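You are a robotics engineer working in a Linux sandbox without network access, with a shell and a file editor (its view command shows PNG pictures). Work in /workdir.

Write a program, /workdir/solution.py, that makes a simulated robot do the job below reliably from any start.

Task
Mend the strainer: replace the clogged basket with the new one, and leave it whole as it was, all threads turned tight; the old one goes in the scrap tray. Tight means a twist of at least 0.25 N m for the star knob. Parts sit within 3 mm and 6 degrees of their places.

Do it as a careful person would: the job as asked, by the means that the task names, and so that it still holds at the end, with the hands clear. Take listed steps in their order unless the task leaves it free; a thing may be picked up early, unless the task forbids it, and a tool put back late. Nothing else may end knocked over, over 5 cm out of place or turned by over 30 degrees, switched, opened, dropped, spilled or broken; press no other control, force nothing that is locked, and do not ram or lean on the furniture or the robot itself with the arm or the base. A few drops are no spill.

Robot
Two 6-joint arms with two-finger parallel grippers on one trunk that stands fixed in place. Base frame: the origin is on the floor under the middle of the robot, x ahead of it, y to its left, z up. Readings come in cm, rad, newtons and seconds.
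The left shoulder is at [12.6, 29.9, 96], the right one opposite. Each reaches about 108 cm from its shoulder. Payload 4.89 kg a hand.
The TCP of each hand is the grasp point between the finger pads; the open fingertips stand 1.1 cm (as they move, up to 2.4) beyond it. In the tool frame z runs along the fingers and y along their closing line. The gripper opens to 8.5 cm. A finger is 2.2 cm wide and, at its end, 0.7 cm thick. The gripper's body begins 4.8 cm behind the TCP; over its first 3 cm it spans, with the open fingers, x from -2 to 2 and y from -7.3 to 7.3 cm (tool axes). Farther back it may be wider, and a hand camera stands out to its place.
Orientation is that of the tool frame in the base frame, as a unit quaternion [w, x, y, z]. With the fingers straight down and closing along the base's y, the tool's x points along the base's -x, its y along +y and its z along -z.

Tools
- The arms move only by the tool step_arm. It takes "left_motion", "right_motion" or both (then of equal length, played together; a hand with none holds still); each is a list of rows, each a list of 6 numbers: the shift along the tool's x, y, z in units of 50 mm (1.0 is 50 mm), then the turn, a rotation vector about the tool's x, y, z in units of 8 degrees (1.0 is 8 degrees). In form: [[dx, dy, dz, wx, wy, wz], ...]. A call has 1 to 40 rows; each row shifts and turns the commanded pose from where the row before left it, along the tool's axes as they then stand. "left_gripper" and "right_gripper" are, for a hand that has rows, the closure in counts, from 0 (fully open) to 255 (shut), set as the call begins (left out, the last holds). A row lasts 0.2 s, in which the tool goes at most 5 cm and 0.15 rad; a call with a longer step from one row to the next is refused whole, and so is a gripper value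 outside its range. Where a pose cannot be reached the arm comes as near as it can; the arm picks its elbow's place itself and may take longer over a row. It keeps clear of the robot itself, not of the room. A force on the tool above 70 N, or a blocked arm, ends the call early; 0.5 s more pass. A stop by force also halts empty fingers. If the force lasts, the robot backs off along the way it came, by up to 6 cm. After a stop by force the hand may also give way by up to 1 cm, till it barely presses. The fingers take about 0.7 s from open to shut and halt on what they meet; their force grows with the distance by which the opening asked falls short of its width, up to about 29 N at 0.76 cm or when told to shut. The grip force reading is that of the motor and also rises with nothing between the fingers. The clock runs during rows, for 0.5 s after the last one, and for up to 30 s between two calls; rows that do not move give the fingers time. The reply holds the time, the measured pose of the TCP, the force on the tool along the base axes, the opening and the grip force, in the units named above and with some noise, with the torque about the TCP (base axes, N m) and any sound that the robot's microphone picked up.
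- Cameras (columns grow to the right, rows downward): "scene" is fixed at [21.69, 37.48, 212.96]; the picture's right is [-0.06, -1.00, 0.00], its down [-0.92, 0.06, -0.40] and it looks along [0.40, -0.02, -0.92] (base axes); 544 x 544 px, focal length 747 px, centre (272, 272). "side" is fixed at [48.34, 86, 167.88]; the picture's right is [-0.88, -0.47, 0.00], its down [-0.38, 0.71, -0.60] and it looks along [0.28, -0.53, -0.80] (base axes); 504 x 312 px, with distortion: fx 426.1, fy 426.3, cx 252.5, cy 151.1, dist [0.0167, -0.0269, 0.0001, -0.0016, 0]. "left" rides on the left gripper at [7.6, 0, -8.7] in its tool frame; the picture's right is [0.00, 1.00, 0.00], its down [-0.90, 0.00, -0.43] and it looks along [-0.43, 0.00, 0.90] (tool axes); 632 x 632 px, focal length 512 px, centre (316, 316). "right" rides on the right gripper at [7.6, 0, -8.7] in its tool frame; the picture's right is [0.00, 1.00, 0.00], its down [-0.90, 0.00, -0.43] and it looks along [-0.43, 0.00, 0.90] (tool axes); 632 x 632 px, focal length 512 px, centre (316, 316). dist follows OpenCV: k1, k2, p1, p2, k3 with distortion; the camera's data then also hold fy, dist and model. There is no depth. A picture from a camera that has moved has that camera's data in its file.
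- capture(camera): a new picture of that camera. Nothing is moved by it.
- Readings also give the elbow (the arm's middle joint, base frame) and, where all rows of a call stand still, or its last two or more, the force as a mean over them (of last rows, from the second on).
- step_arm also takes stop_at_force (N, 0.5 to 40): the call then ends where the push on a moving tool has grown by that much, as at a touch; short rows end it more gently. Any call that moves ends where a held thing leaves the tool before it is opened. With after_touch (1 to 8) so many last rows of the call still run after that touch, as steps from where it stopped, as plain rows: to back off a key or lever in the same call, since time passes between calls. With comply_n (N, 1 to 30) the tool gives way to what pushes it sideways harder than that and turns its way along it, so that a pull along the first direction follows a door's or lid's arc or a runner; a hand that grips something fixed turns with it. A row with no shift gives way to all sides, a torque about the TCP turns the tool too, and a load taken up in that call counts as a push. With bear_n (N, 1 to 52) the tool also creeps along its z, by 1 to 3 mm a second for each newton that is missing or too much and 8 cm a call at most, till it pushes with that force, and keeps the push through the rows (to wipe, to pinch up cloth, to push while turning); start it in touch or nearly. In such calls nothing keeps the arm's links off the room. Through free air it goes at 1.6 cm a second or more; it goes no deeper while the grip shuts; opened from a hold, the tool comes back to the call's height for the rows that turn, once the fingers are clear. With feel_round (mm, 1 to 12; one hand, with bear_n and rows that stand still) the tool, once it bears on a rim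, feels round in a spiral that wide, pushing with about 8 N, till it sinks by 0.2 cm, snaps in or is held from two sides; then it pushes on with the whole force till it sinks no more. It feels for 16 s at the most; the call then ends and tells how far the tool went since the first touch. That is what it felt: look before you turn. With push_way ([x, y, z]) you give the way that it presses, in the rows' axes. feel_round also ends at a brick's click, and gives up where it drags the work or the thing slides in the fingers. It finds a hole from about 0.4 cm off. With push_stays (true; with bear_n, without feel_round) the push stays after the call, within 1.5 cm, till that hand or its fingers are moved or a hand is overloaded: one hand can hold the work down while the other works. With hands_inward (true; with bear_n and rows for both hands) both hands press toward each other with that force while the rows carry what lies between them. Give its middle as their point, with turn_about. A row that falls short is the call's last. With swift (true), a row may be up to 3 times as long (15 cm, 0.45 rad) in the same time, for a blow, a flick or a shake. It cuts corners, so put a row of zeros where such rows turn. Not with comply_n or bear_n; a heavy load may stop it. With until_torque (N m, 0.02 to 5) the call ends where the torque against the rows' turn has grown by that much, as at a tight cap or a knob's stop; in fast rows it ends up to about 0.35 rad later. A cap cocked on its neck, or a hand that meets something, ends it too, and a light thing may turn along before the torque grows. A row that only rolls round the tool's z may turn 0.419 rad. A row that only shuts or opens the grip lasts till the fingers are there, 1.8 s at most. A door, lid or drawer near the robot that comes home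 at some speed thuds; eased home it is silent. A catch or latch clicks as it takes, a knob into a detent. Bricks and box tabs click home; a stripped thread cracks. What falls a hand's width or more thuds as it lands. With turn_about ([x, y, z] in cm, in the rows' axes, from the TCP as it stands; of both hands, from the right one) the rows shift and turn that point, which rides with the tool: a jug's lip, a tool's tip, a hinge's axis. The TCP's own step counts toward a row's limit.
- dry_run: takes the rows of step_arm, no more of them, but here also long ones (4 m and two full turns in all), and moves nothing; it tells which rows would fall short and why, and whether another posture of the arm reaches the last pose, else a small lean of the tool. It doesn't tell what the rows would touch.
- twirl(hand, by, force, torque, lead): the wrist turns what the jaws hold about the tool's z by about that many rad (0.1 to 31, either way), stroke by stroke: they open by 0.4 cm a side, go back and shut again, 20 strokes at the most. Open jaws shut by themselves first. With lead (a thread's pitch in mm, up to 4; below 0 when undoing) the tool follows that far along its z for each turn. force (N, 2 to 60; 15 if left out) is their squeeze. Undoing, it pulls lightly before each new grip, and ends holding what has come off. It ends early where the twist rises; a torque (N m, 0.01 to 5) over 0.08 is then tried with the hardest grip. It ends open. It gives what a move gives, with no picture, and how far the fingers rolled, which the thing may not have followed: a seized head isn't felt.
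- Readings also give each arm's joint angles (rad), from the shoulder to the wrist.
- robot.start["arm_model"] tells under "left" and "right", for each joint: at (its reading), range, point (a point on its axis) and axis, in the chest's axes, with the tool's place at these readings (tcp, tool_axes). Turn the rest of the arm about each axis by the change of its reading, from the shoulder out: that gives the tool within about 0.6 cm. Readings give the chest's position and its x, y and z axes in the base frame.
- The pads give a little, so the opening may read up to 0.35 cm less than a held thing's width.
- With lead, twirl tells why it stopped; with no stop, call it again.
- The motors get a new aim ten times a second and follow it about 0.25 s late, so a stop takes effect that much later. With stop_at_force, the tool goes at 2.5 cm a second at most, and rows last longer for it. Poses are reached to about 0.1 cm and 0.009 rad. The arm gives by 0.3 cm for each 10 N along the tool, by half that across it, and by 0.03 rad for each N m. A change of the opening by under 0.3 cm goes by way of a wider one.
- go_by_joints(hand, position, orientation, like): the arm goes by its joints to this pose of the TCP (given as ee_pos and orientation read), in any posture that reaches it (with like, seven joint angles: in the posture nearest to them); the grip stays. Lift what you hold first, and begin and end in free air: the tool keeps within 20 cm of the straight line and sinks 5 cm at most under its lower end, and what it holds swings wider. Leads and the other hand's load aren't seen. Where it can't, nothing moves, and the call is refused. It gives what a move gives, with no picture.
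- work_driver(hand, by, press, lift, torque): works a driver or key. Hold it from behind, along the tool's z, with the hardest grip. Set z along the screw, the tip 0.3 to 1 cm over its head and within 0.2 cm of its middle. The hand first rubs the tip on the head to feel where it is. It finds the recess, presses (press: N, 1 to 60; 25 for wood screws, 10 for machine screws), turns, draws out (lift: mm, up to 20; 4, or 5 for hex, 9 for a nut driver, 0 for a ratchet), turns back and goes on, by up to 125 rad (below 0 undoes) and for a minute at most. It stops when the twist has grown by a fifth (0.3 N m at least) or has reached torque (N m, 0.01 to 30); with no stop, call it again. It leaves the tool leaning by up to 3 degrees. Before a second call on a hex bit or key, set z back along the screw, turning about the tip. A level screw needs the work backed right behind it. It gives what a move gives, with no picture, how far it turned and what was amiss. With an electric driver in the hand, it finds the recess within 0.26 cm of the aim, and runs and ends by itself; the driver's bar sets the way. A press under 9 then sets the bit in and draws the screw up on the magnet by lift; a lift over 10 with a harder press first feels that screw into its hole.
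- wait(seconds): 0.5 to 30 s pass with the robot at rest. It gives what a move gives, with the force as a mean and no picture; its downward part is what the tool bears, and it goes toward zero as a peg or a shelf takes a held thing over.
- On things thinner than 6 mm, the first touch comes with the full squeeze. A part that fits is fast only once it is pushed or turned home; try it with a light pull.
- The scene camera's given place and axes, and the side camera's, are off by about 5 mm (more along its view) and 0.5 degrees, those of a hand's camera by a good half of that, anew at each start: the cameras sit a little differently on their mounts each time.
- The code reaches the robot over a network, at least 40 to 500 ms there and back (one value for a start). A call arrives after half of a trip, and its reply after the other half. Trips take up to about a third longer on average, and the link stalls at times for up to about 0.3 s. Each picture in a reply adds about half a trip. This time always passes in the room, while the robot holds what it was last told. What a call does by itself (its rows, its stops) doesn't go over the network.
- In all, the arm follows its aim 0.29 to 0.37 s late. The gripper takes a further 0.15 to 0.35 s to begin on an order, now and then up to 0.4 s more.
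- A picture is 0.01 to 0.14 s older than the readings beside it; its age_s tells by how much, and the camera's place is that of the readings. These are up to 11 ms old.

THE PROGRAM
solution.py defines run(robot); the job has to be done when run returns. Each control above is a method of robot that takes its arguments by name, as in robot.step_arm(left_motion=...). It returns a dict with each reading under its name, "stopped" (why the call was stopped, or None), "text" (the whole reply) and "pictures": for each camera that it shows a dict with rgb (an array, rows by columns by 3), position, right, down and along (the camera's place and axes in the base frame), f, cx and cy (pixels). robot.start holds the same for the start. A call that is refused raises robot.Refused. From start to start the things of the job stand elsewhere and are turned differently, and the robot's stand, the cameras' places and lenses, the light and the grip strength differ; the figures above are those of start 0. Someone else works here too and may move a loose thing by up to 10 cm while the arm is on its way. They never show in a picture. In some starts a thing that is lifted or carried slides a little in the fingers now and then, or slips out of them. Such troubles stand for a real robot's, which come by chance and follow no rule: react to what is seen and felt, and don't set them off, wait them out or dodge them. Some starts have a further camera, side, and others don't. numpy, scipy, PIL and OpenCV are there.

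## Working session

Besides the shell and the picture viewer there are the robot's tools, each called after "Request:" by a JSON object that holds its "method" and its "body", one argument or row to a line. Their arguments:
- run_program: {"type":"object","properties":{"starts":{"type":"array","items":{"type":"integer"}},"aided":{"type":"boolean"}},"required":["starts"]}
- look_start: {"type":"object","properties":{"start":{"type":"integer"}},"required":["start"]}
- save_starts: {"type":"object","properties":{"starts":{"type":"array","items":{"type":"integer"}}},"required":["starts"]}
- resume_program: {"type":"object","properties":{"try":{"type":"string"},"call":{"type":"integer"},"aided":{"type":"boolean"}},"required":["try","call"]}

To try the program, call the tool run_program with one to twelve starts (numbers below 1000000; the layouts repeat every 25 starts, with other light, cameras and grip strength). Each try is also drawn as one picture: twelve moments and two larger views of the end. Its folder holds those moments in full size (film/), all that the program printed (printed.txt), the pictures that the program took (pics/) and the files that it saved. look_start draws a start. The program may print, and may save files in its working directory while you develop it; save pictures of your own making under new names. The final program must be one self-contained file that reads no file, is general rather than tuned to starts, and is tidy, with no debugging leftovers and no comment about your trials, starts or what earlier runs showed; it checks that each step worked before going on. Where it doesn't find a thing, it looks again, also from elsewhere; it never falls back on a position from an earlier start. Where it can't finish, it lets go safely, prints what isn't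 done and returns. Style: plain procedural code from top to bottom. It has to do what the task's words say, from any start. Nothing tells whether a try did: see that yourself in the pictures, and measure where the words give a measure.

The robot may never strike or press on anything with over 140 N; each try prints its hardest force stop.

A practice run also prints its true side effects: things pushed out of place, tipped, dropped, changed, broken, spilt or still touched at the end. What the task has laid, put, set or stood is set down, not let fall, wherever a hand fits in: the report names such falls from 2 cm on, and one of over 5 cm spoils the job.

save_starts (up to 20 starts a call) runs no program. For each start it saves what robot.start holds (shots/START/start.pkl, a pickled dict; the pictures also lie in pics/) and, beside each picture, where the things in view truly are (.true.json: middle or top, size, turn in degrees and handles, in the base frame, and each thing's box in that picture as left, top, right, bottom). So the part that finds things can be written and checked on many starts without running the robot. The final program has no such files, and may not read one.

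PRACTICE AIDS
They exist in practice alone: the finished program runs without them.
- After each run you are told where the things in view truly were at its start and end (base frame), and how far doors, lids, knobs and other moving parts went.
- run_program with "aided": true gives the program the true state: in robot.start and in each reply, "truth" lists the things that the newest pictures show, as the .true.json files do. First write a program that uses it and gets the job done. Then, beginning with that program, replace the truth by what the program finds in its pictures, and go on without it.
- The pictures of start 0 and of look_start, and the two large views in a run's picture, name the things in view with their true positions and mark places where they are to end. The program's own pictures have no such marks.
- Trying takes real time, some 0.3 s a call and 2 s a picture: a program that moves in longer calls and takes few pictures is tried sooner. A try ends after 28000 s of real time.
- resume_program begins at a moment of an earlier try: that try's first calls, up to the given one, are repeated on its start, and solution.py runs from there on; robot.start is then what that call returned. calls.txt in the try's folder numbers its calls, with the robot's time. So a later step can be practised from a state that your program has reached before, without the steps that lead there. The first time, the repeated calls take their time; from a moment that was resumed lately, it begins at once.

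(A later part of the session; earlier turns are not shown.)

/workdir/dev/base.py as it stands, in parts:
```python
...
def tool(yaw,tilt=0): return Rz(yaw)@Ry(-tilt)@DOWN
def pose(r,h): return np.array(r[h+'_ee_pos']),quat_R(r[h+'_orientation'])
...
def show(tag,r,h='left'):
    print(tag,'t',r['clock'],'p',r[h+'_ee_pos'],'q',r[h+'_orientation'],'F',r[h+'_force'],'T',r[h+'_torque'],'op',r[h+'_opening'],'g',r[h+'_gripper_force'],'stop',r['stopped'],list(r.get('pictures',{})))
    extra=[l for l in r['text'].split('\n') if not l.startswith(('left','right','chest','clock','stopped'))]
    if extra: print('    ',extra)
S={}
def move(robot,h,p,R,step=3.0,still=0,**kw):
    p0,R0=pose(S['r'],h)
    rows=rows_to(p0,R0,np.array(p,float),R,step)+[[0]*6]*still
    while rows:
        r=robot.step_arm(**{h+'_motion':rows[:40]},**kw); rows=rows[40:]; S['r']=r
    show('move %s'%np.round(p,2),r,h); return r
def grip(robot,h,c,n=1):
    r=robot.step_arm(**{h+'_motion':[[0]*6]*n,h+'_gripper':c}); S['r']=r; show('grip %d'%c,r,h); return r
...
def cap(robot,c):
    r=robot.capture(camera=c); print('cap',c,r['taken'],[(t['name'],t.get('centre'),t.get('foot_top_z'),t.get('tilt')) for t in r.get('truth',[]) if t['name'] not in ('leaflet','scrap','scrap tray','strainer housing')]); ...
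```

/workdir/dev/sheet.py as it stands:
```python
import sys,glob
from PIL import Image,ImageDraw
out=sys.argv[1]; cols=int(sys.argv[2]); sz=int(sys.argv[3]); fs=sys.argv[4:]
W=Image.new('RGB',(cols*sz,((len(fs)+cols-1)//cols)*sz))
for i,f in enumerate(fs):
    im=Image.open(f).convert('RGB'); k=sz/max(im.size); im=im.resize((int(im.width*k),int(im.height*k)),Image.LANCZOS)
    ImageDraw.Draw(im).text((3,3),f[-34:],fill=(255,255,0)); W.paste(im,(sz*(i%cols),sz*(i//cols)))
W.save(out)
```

View /tmp/s.png

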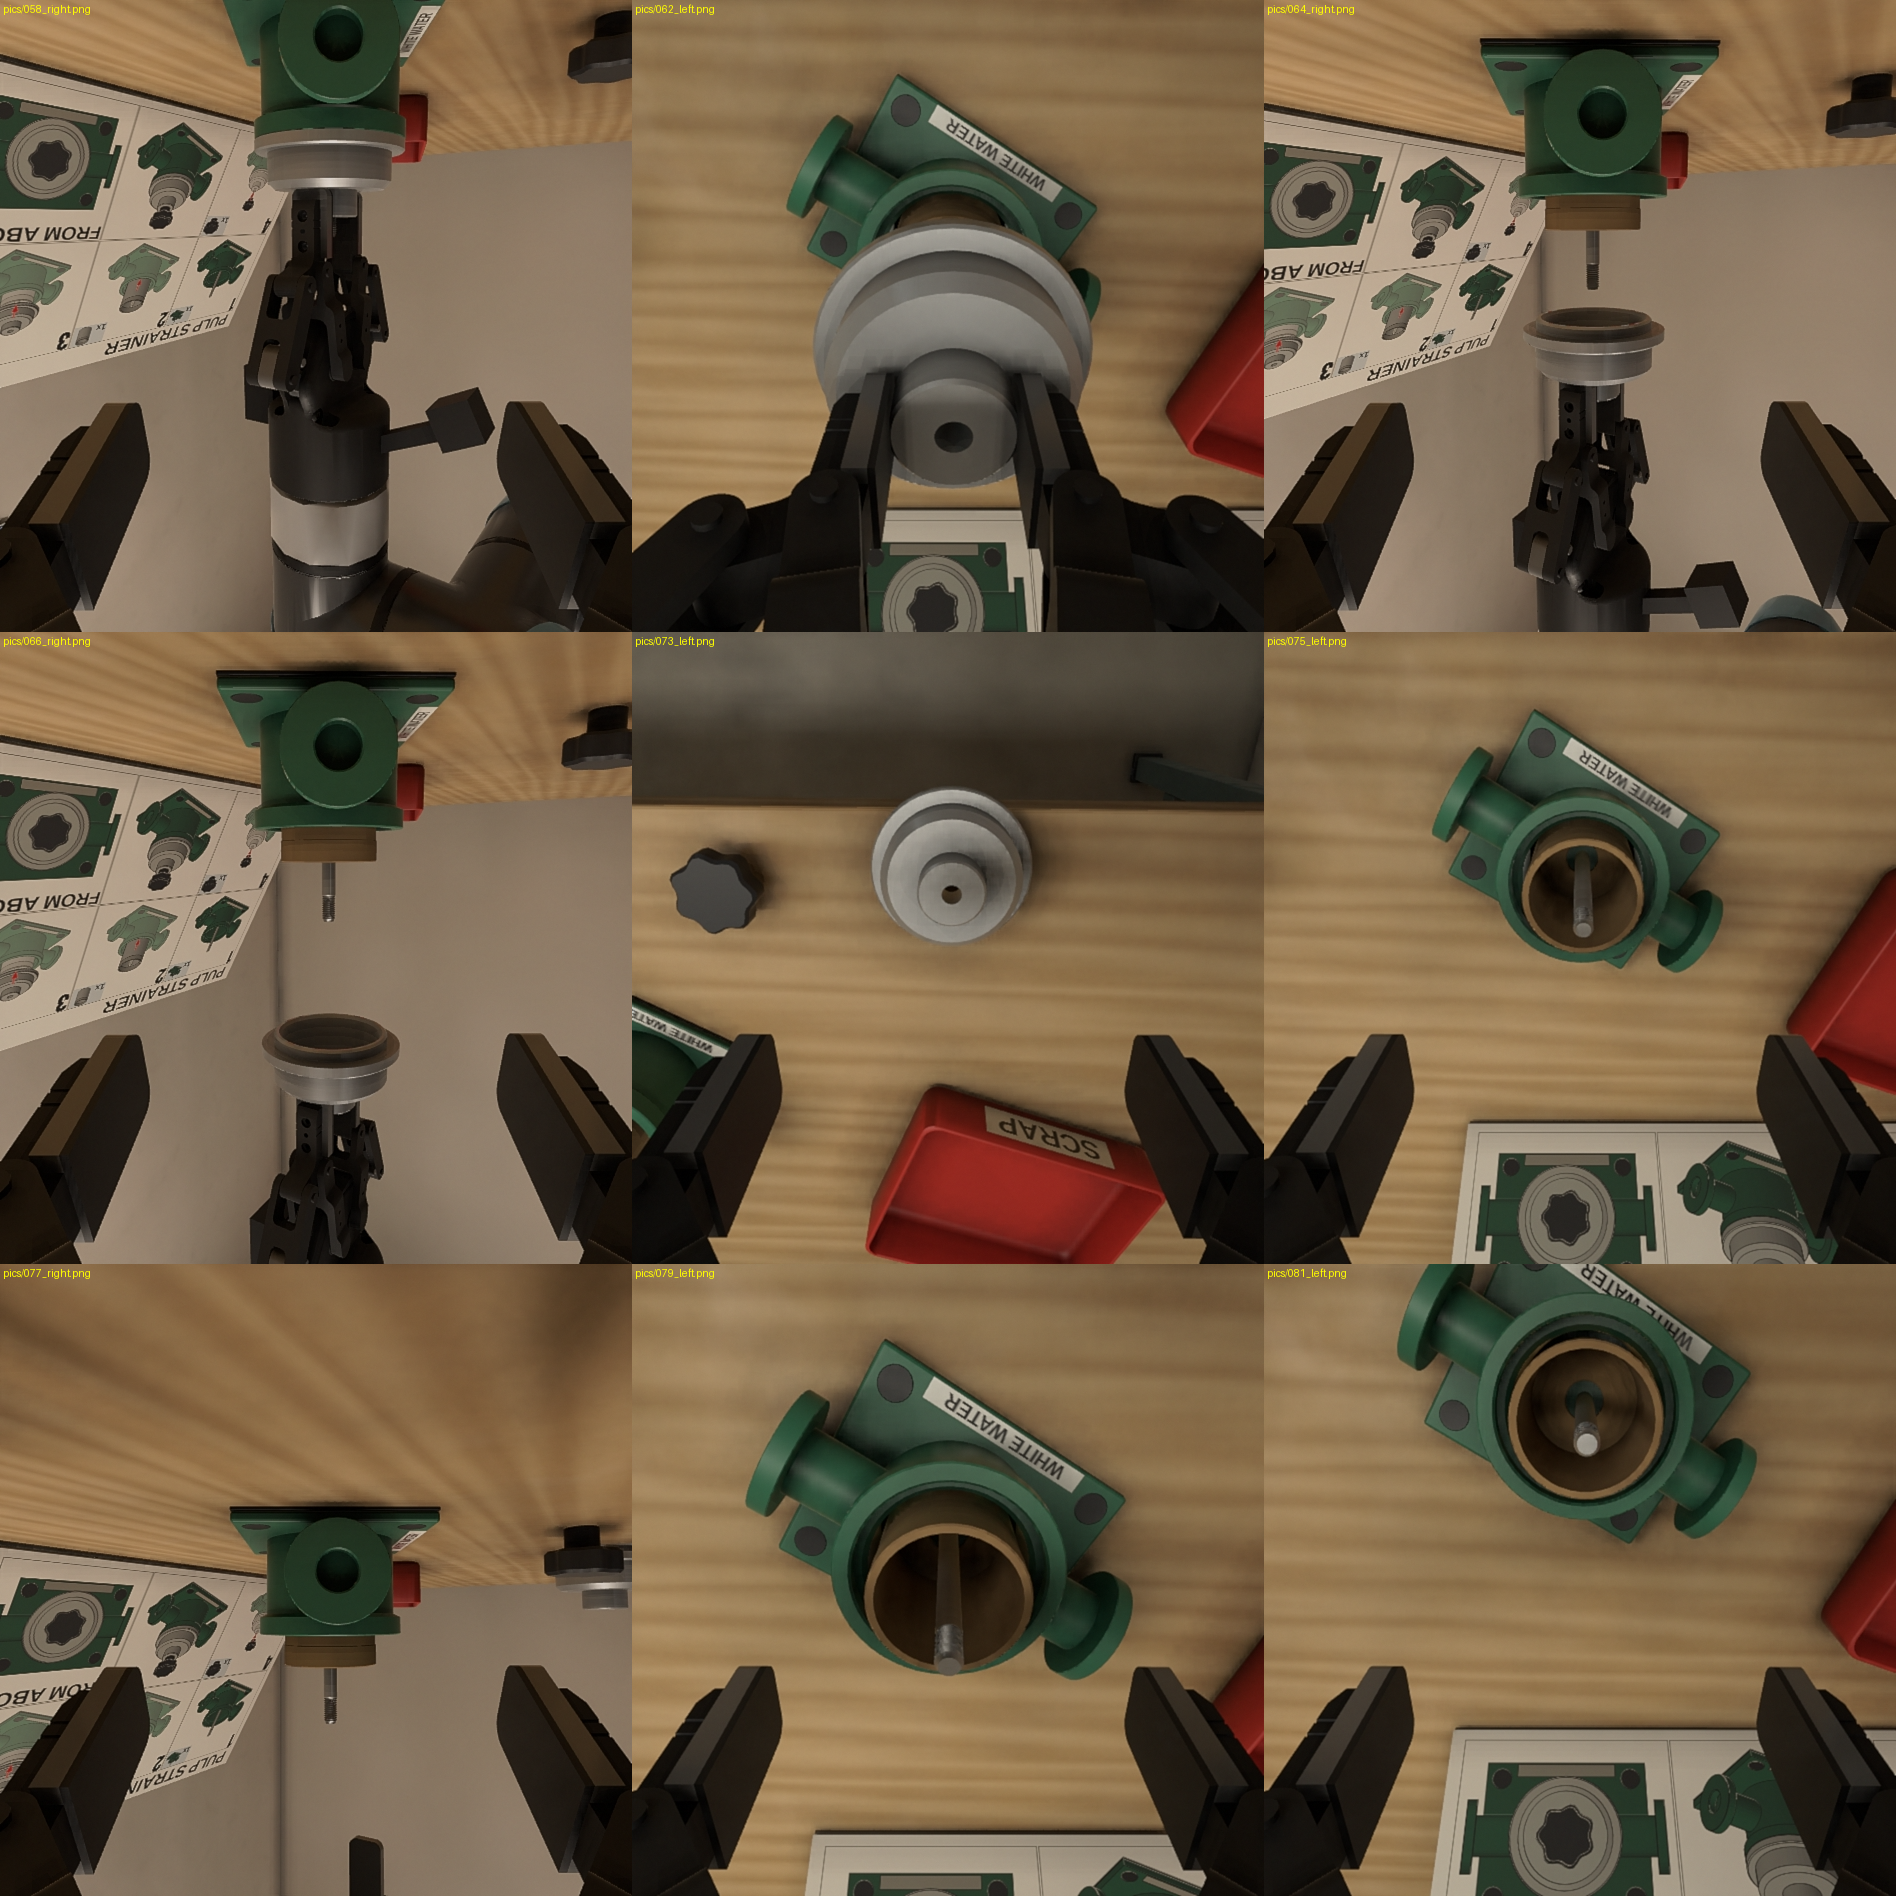

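```bash
cd /workdir
cat dev/base.py > solution.py; cat >> solution.py <<'E'
def run(robot):
    S['r']=robot.wait(seconds=0.5)
    h='left'; c=np.array([75.2,34.2])
    # repeatability of small moves
    for d in [(0,0,0),(0.1,0,0),(0.1,0,0),(0.1,0,0),(-0.1,0,0),(-0.1,0,0),(-0.1,0,0),(0,0.1,0),(0,0.1,0),(0,-0.1,0),(0,-0.1,0),(0,0,2),(0,0,-2),(5,0,0),(-5,0,0),(0,0,0),(0,5,0),(0,-5,0),(0,0,0)]:
        r=robot.step_arm(left_motion=[[d[0]/5,d[1]/5,d[2]/5,0,0,0]]); S['r']=r; print(d,r['clock'],r['left_ee_pos'],r['left_orientation'])
    move(robot,h,[*c,90],tool(0),left_gripper=50)
    move(robot,h,[*c,82.8],tool(0),step=0.5,stop_at_force=6)
    grip(robot,h,255); cap(robot,'left'); cap(robot,'right')
    move(robot,h,[*c,95],tool(0),step=1); cap(robot,'left')
    move(robot,'right',[66,17,86],tool(60,75)); cap(robot,'right')
    move(robot,'right',[55,5,105],tool(30,30))
    move(robot,'right',[45,-42,112],tool(0))
    move(robot,h,[84.8,58.3,95],tool(0)); cap(robot,'left')
    move(robot,h,[84.8,58.3,83],tool(0))
    move(robot,h,[84.8,58.3,80],tool(0),step=0.2,stop_at_force=4)
    grip(robot,h,40)
    move(robot,h,[84.8,58.3,95],tool(0)); cap(robot,'left')
    move(robot,h,[*c,95],tool(0),left_gripper=0); cap(robot,'left')
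    move(robot,h,[c[0]+6,c[1],90],tool(0)); cap(robot,'left')
    b=np.array([74.8,9.6])
    move(robot,h,[*b,92],tool(0)); cap(robot,'left')
    move(robot,h,[b[0]+6,b[1],88],tool(0)); cap(robot,'left')
    move(robot,h,[*b,86],tool(0)); cap(robot,'left')
    move(robot,h,[*b,81.5],tool(0),step=0.5,stop_at_force=6)
    grip(robot,h,255); cap(robot,'left')
    move(robot,h,[*b,94.5],tool(0)); cap(robot,'left')
    move(robot,h,[*c,94.5],tool(0)); cap(robot,'left')
E
```

```text
(no output)
```

Request:
{"method": "resume_program", "body": {
  "try": "005_start0",
  "call": 67,
  "aided": true
}}

```text
start 0: the program ran to its end; ended at 397 s after 55 calls; force stops 0; side effects: none; picture: runs/006_start0/film.png
truly, at the start (base frame, cm): strainer housing middle [75.2, 34.2, 79.8], turned -122.0 degrees; basket middle [74.8, 9.6, 77.4], turned -27.0 degrees; strainer lid middle [75.2, 34.2, 82.1], turned -122.0 degrees; star knob middle [75.2, 34.2, 86.0], turned -122.0 degrees; scrap top [84.8, 58.3, 74.4], turned -111.0 degrees
truly, at the end (base frame, cm): strainer housing middle [75.2, 34.2, 79.8], turned -122.0 degrees; basket middle [71.2, 16.1, 77.4], turned -26.0 degrees; strainer lid middle [61.0, 54.0, 76.4], turned -120.0 degrees; star knob middle [61.9, 42.1, 75.4], turned -116.0 degrees; clogged basket middle [84.8, 58.3, 77.8], turned -120.0 degrees; scrap top [84.8, 58.3, 74.4], turned -111.0 degrees; scrap tray middle [84.8, 58.3, 76.0], turned -111.0 degrees; leaflet middle [105.8, 46.6, 87.3], turned -90.0 degrees
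74.0, 78.8], 0), ('star knob', [61.9, 42.1, 75.4], [74.0, 76.9], 0), ('clogged basket', [84.8, 58.3, 77.8], [74.4, 81.3], 0)]
move [74.8  9.6 92. ] t 379.9 p [74.81, 9.55, 92.05] q [0.001, 0.001, 1.0, 0.001] F [-0.5, -0.1, -0.6] T [-0.04, 0.0, -0.01] op 8.54 g 0.0 stop None []
cap left  [('basket', [74.8, 9.6, 77.4], [74.0, 80.9], 0), ('strainer lid', [61.0, 54.0, 76.4], [74.0, 78.8], 0), ('star knob', [61.9, 42.1, 75.4], [74.0, 76.9], 0), ('clogged basket', [84.8, 58.3, 77.8], [74.4, 81.3], 0)]
move [80.8  9.6 88. ] t 382.1 p [80.87, 9.64, 88.03] q [-0.001, 0.001, 1.0, 0.0] F [-0.4, -0.3, 0.2] T [0.02, -0.04, 0.0] op 8.54 g 0.0 stop None []
cap left  [('basket', [71.2, 16.1, 77.4], [74.0, 80.9], 0), ('strainer lid', [61.0, 54.0, 76.4], [74.0, 78.8], 0), ('star knob', [61.9, 42.1, 75.4], [74.0, 76.9], 0), ('clogged basket', [84.8, 58.3, 77.8], [74.4, 81.3], 0)]
move [74.8  9.6 86. ] t 384.4 p [74.78, 9.53, 85.92] q [0.001, -0.004, 1.0, 0.0] F [0.9, 0.3, 1.0] T [-0.03, -0.01, 0.04] op 8.54 g 0.0 stop None []
cap left  [('basket', [71.2, 16.1, 77.4], [74.0, 80.9], 0), ('strainer lid', [61.0, 54.0, 76.4], [74.0, 78.8], 0), ('star knob', [61.9, 42.1, 75.4], [74.0, 76.9], 0), ('clogged basket', [84.8, 58.3, 77.8], [74.4, 81.3], 0)]
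move [74.8  9.6 81.5] t 387.9 p [74.82, 9.59, 81.58] q [0.0, 0.001, 1.0, 0.0] F [-0.7, -0.3, -0.1] T [-0.03, -0.02, 0.02] op 8.54 g 0.1 stop None []
grip 255 t 390.2 p [74.82, 9.59, 81.57] q [0.0, 0.001, 1.0, 0.0] F [0.3, 0.0, -0.1] T [0.01, 0.01, -0.03] op 0.0 g 23.3 stop None []
cap left  [('basket', [71.2, 16.1, 77.4], [74.0, 80.9], 0), ('strainer lid', [61.0, 54.0, 76.4], [74.0, 78.8], 0), ('star knob', [61.9, 42.1, 75.4], [74.0, 76.9], 0), ('clogged basket', [84.8, 58.3, 77.8], [74.4, 81.3], 0)]
move [74.8  9.6 94.5] t 392.9 p [74.79, 9.71, 94.57] q [0.0, 0.001, 1.0, -0.001] F [0.0, 0.1, 0.1] T [0.03, -0.02, -0.01] op 0.0 g 23.5 stop None []
cap left  [('basket', [71.2, 16.1, 77.4], [74.0, 80.9], 0), ('strainer lid', [61.0, 54.0, 76.4], [74.0, 78.8], 0), ('star knob', [61.9, 42.1, 75.4], [74.0, 76.9], 0), ('clogged basket', [84.8, 58.3, 77.8], [74.4, 81.3], 0)]
move [75.2 34.2 94.5] t 396.3 p [75.19, 34.17, 94.35] q [0.0, 0.001, 1.0, -0.002] F [-0.2, -0.3, 1.0] T [-0.01, 0.0, 0.03] op 0.0 g 23.3 stop None []
cap left  [('basket', [71.2, 16.1, 77.4], [74.0, 80.9], 0), ('strainer lid', [61.0, 54.0, 76.4], [74.0, 78.8], 0), ('star knob', [61.9, 42.1, 75.4], [74.0, 76.9], 0), ('clogged basket', [84.8, 58.3, 77.8], [74.4, 81.3], 0)]
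```

```bash
cd /workdir/runs/006_start0; tail -1 calls.txt; grep -v ^cap printed.txt | cut -c1-200 ;  python3 ../../dev/sheet.py /tmp/s.png 4 480 pics/*.png
```

```text
122 396.8 s capture
(0, 0, 0) 312.9 [80.18, 34.15, 92.32] [0.0, 0.001, 1.0, 0.001]
(0.1, 0, 0) 314.1 [80.18, 34.15, 92.32] [0.0, 0.001, 1.0, 0.001]
(0.1, 0, 0) 315.3 [80.08, 34.16, 92.31] [0.0, 0.001, 1.0, 0.001]
(0.1, 0, 0) 316.5 [79.94, 34.16, 92.39] [0.0, 0.001, 1.0, 0.001]
(-0.1, 0, 0) 317.7 [79.95, 34.15, 92.4] [0.0, 0.001, 1.0, 0.001]
(-0.1, 0, 0) 318.9 [80.05, 34.18, 92.41] [0.0, 0.001, 1.0, 0.001]
(-0.1, 0, 0) 320.3 [80.19, 34.17, 92.32] [0.0, 0.001, 1.0, 0.001]
(0, 0.1, 0) 321.5 [80.18, 34.17, 92.31] [0.0, 0.001, 1.0, 0.001]
(0, 0.1, 0) 322.8 [80.21, 34.25, 92.42] [0.0, 0.001, 1.0, 0.001]
(0, -0.1, 0) 324.0 [80.21, 34.24, 92.42] [0.0, 0.001, 1.0, 0.001]
(0, -0.1, 0) 325.2 [80.19, 34.15, 92.43] [0.0, 0.001, 1.0, 0.001]
(0, 0, 2) 326.5 [80.19, 34.13, 90.39] [-0.001, 0.001, 1.0, 0.001]
(0, 0, -2) 327.7 [80.17, 34.06, 92.37] [0.0, 0.001, 1.0, 0.001]
(5, 0, 0) 328.9 [75.16, 34.16, 92.47] [0.001, 0.0, 1.0, 0.001]
(-5, 0, 0) 330.2 [80.13, 34.18, 92.39] [-0.002, 0.001, 1.0, 0.002]
(0, 0, 0) 331.5 [80.15, 34.18, 92.36] [0.0, 0.001, 1.0, 0.001]
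(0, 5, 0) 332.7 [80.11, 39.08, 92.39] [0.0, 0.001, 1.0, 0.0]
(0, -5, 0) 334.0 [80.16, 34.1, 92.45] [-0.001, 0.001, 1.0, 0.001]
(0, 0, 0) 335.3 [80.17, 34.08, 92.42] [-0.001, 0.001, 1.0, -0.001]
move [75.2 34.2 90. ] t 337.4 p [75.23, 34.27, 90.09] q [-0.001, 0.001, 1.0, -0.001] F [0.1, 0.6, 0.7] T [0.02, -0.03, 0.0] op 6.84 g 0.2 stop None []
move [75.2 34.2 82.8] t 341.4 p [75.24, 34.34, 82.6] q [-0.001, 0.001, 1.0, -0.001] F [-0.4, -0.3, 0.0] T [-0.04, 0.01, -0.02] op 6.84 g 0.1 stop None []
grip 255 t 343.7 p [75.24, 34.35, 82.62] q [0.0, 0.001, 1.0, 0.001] F [0.0, 0.3, 0.2] T [-0.01, 0.0, -0.01] op 5.25 g 28.9 stop None []
move [75.2 34.2 95. ] t 348.6 p [75.22, 34.14, 94.98] q [0.0, -0.003, 1.0, 0.001] F [0.1, 0.1, -1.5] T [-0.02, -0.01, -0.01] op 5.25 g 29.1 stop None []
move [66 17 86] t 351.1 p [65.98, 16.98, 85.96] q [0.528, -0.396, 0.689, 0.301] F [0.4, 0.6, -0.1] T [0.03, 0.01, 0.0] op 8.52 g 0.0 stop None []
move [ 55   5 105] t 354.7 p [54.94, 4.97, 105.12] q [0.251, -0.252, 0.932, 0.069] F [-0.4, 0.7, -0.1] T [0.04, 0.01, 0.03] op 8.52 g 0.0 stop None []
move [ 45 -42 112] t 359.2 p [44.82, -41.89, 112.04] q [0.002, 0.003, 1.0, -0.002] F [-0.7, 0.0, 1.3] T [0.01, 0.01, -0.03] op 8.52 g 0.0 stop None []
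move [84.8 58.3 95. ] t 362.1 p [84.78, 58.16, 94.96] q [0.004, 0.001, 1.0, 0.0] F [0.4, 0.0, -0.7] T [0.01, -0.01, 0.03] op 5.25 g 29.0 stop None []
move [84.8 58.3 83. ] t 364.5 p [84.86, 58.43, 83.03] q [0.0, 0.001, 1.0, 0.0] F [0.1, 0.2, -0.3] T [0.01, -0.02, 0.01] op 5.25 g 28.3 stop None []
move [84.8 58.3 80. ] t 366.6 p [84.85, 58.31, 82.38] q [-0.001, 0.001, 1.0, 0.0] F [0.2, 0.4, 0.0] T [0.02, 0.01, 0.01] op 5.25 g 28.9 stop stopped in row 6 (left hand): the force on the tool changed
grip 40 t 368.5 p [84.85, 58.31, 82.39] q [-0.001, 0.001, 1.0, 0.0] F [0.2, -0.2, 0.5] T [0.02, 0.0, 0.01] op 7.24 g 0.1 stop None []
move [84.8 58.3 95. ] t 370.5 p [84.83, 58.4, 94.93] q [-0.001, 0.001, 1.0, 0.0] F [0.0, 0.7, -1.6] T [-0.03, -0.01, -0.01] op 7.24 g 0.2 stop None []
move [75.2 34.2 95. ] t 373.9 p [75.16, 34.06, 95.15] q [-0.001, -0.003, 1.0, 0.001] F [0.2, -0.5, 0.0] T [0.05, -0.01, -0.01] op 8.54 g 0.0 stop None []
move [81.2 34.2 90. ] t 376.4 p [81.23, 34.24, 89.9] q [-0.001, 0.001, 1.0, 0.0] F [0.1, -0.3, 0.2] T [-0.01, 0.01, 0.0] op 8.54 g 0.1 stop None []
move [74.8  9.6 92. ] t 379.9 p [74.81, 9.55, 92.05] q [0.001, 0.001, 1.0, 0.001] F [-0.5, -0.1, -0.6] T [-0.04, 0.0, -0.01] op 8.54 g 0.0 stop None []
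move [80.8  9.6 88. ] t 382.1 p [80.87, 9.64, 88.03] q [-0.001, 0.001, 1.0, 0.0] F [-0.4, -0.3, 0.2] T [0.02, -0.04, 0.0] op 8.54 g 0.0 stop None []
move [74.8  9.6 86. ] t 384.4 p [74.78, 9.53, 85.92] q [0.001, -0.004, 1.0, 0.0] F [0.9, 0.3, 1.0] T [-0.03, -0.01, 0.04] op 8.54 g 0.0 stop None []
move [74.8  9.6 81.5] t 387.9 p [74.82, 9.59, 81.58] q [0.0, 0.001, 1.0, 0.0] F [-0.7, -0.3, -0.1] T [-0.03, -0.02, 0.02] op 8.54 g 0.1 stop None []
grip 255 t 390.2 p [74.82, 9.59, 81.57] q [0.0, 0.001, 1.0, 0.0] F [0.3, 0.0, -0.1] T [0.01, 0.01, -0.03] op 0.0 g 23.3 stop None []
move [74.8  9.6 94.5] t 392.9 p [74.79, 9.71, 94.57] q [0.0, 0.001, 1.0, -0.001] F [0.0, 0.1, 0.1] T [0.03, -0.02, -0.01] op 0.0 g 23.5 stop None []
move [75.2 34.2 94.5] t 396.3 p [75.19, 34.17, 94.35] q [0.0, 0.001, 1.0, -0.002] F [-0.2, -0.3, 1.0] T [-0.01, 0.0, 0.03] op 0.0 g 23.3 stop None []
```

View /tmp/s.png

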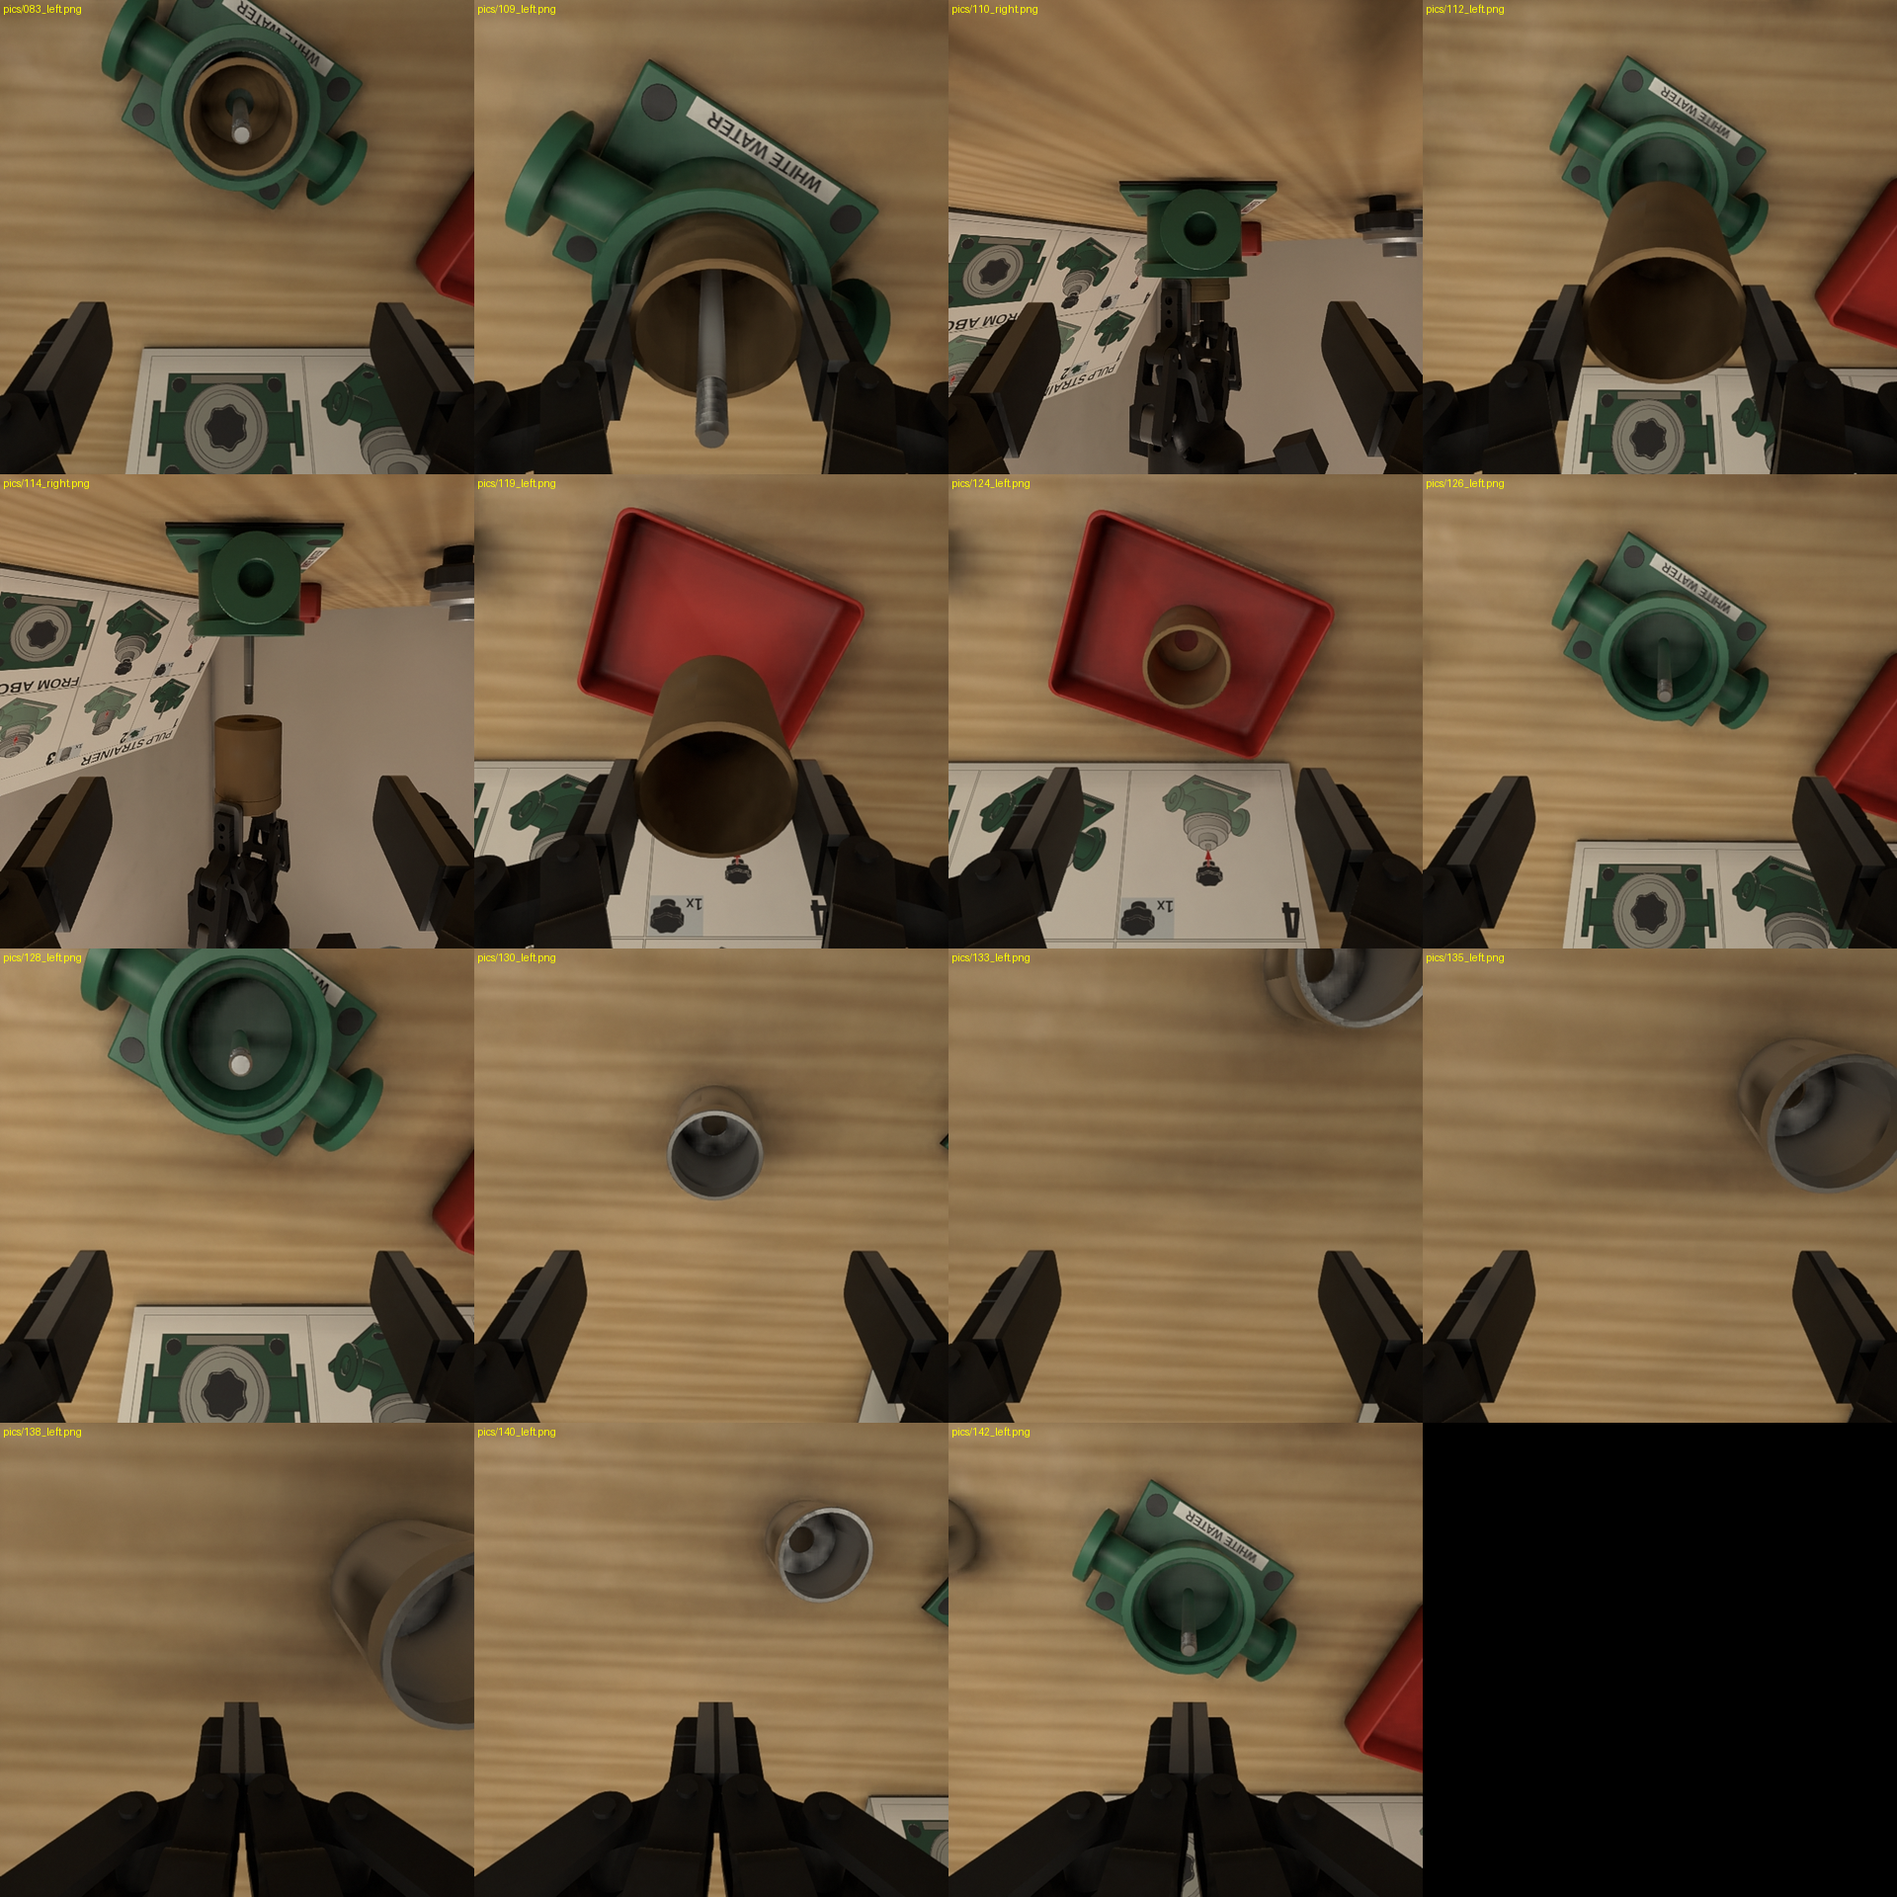

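```bash
cd /workdir
cat dev/base.py > solution.py; cat >> solution.py <<'E'
def run(robot):
    S['r']=robot.wait(seconds=0.5)
    h='left'; c=np.array([75.2,34.2])
    b=np.array([71.2,16.1])
    move(robot,h,[*b,92],tool(0),left_gripper=0); cap(robot,'left')
    move(robot,h,[*b,86],tool(0)); cap(robot,'left')
    move(robot,h,[*b,81.5],tool(0),step=0.5,stop_at_force=6); cap(robot,'left')
    grip(robot,h,255); cap(robot,'left')
    move(robot,h,[*b,94.5],tool(0)); cap(robot,'left')
    move(robot,h,[*c,94.5],tool(0)); cap(robot,'left')
    move(robot,h,[*c,88],tool(0),step=0.5,stop_at_force=5); cap(robot,'left')
    move(robot,h,[*c,82],tool(0),step=0.3,stop_at_force=5); cap(robot,'left')
    grip(robot,h,50)
    move(robot,h,[*c,95],tool(0)); cap(robot,'left')
    l=np.array([61.0,54.0])
    move(robot,h,[*l,92],tool(0)); cap(robot,'left')
    move(robot,h,[*l,84],tool(0),left_gripper=100); cap(robot,'left')
    move(robot,h,[*l,79.9],tool(0),step=0.5,stop_at_force=6); 
    grip(robot,h,255); cap(robot,'left')
    move(robot,h,[*l,93],tool(0)); cap(robot,'left')
    move(robot,h,[*c,93],tool(0)); cap(robot,'left')
    move(robot,h,[*c,90],tool(0),step=0.5,stop_at_force=5); cap(robot,'left')
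    move(robot,h,[*c,85],tool(0),step=0.3,stop_at_force=5); cap(robot,'left')
    grip(robot,h,100)
    move(robot,h,[*c,95],tool(0)); cap(robot,'left')
    k=np.array([61.9,42.1])
    move(robot,h,[*k,92],tool(0),left_gripper=60); cap(robot,'left')
    move(robot,h,[*k,82],tool(0)); cap(robot,'left')
    move(robot,h,[*k,77.2],tool(0),step=0.5,stop_at_force=6); 
    grip(robot,h,255); cap(robot,'left')
    move(robot,h,[*k,92],tool(0)); cap(robot,'left')
    move(robot,h,[*c,92],tool(0)); cap(robot,'left')
    move(robot,h,[*c,90],tool(0),step=0.5,stop_at_force=5); cap(robot,'left')
    move(robot,h,[*c,87],tool(0),step=0.2,stop_at_force=5); cap(robot,'left')
    for i in range(6):
        r=robot.twirl(hand=h,by=12,lead=2,force=20,torque=0.5); S['r']=r; show('twirl',r)
        cap(robot,'left')
        if r['stopped']: break
    p,R=pose(S['r'],h)
    move(robot,h,p+[0,0,8],R); cap(robot,'left')
E
```

```text
(no output)
```

Request:
{"method": "resume_program", "body": {
  "try": "006_start0",
  "call": 122,
  "aided": true
}}

```text
start 0: the program ran to its end; ended at 668 s after 63 calls; force stops 0; side effects: none; picture: runs/007_start0/film.png
truly, at the start (base frame, cm): strainer housing middle [75.2, 34.2, 79.8], turned -122.0 degrees; basket middle [74.8, 9.6, 77.4], turned -27.0 degrees; strainer lid middle [75.2, 34.2, 82.1], turned -122.0 degrees; star knob middle [75.2, 34.2, 86.0], turned -122.0 degrees; scrap top [84.8, 58.3, 74.4], turned -111.0 degrees
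truly, at the end (base frame, cm): strainer housing middle [75.2, 34.2, 79.8], turned -122.0 degrees; strainer lid middle [75.3, 34.2, 82.1], turned -120.0 degrees; star knob middle [75.2, 34.2, 86.0], turned -151.0 degrees; clogged basket middle [84.8, 58.3, 77.8], turned -121.0 degrees; scrap top [84.8, 58.3, 74.4], turned -111.0 degrees; scrap tray middle [84.8, 58.3, 76.0], turned -111.0 degrees; leaflet middle [105.8, 46.6, 87.3], turned -90.0 degrees
0] F [1.3, 3.0, 0.0] T [-0.33, 0.01, -0.02] op 4.3 g 28.7 stop stopped in row 10 (left hand): the force on the tool changed by as much as was asked; the commanded pose now lies on the row's line, as far along as the tool got []
cap left  [('basket', [75.1, 34.2, 78.7], [75.3, 82.2], 0), ('strainer lid', [75.3, 34.2, 82.1], [79.7, 84.5], 0), ('star knob', [75.2, 34.2, 86.7], [85.3, 88.2], 0), ('clogged basket', [84.8, 58.3, 77.8], [74.4, 81.3], 0)]
twirl t 528.8 p [75.19, 34.2, 88.36] q [0.002, 0.96, 0.279, 0.008] F [0.2, -0.8, 0.8] T [-0.02, -0.01, 0.02] op 6.42 g 0.2 stop None []
     ['fingers rolled: 12.008', 'strokes: 5']
cap left  [('basket', [75.1, 34.2, 78.7], [75.3, 82.2], 0), ('strainer lid', [75.3, 34.2, 82.1], [79.7, 84.5], 0), ('star knob', [75.2, 34.2, 86.5], [85.1, 88.0], 0), ('clogged basket', [84.8, 58.3, 77.8], [74.4, 81.3], 0)]
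twirl t 583.5 p [75.28, 34.25, 88.21] q [0.005, 0.844, 0.537, 0.006] F [-0.4, 0.5, 0.6] T [0.0, 0.0, 0.01] op 6.42 g 0.1 stop None []
     ['fingers rolled: 12.008', 'strokes: 5']
cap left  [('basket', [75.1, 34.2, 78.7], [75.3, 82.2], 0), ('strainer lid', [75.3, 34.2, 82.1], [79.7, 84.5], 0), ('star knob', [75.2, 34.2, 86.3], [84.8, 87.7], 0), ('clogged basket', [84.8, 58.3, 77.8], [74.4, 81.3], 0)]
twirl t 637.8 p [75.32, 34.15, 88.13] q [0.005, 0.66, 0.751, 0.002] F [-0.8, -0.1, -0.1] T [-0.02, 0.0, 0.01] op 6.42 g 0.1 stop None []
     ['fingers rolled: 12.008', 'strokes: 5']
cap left  [('basket', [75.1, 34.2, 78.7], [75.3, 82.2], 0), ('strainer lid', [75.3, 34.2, 82.1], [79.7, 84.5], 0), ('star knob', [75.2, 34.2, 86.0], [84.6, 87.5], 0), ('clogged basket', [84.8, 58.3, 77.8], [74.4, 81.3], 0)]
twirl t 664.8 p [75.16, 34.2, 88.11] q [0.01, -0.22, 0.975, -0.003] F [0.7, -1.2, 0.7] T [0.0, -0.01, 0.03] op 6.42 g 0.1 stop the twist at the wrist rose to the torque asked for []
     ['fingers rolled: 1.885', 'strokes: 3']
cap left  [('basket', [75.1, 34.2, 78.7], [75.3, 82.2], 0), ('strainer lid', [75.3, 34.2, 82.1], [79.7, 84.5], 0), ('star knob', [75.2, 34.2, 86.0], [84.5, 87.4], 0), ('clogged basket', [84.8, 58.3, 77.8], [74.4, 81.3], 0)]
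move [75.16 34.2  96.11] t 667.2 p [75.15, 34.21, 96.11] q [0.01, -0.22, 0.975, -0.003] F [0.3, 0.3, 0.0] T [0.04, -0.01, -0.02] op 6.42 g 0.0 stop None []
cap left  [('basket', [75.1, 34.2, 78.7], [75.3, 82.2], 0), ('strainer lid', [75.3, 34.2, 82.1], [79.7, 84.5], 0), ('star knob', [75.2, 34.2, 86.0], [84.5, 87.4], 0), ('clogged basket', [84.8, 58.3, 77.8], [74.4, 81.3], 0)]
```

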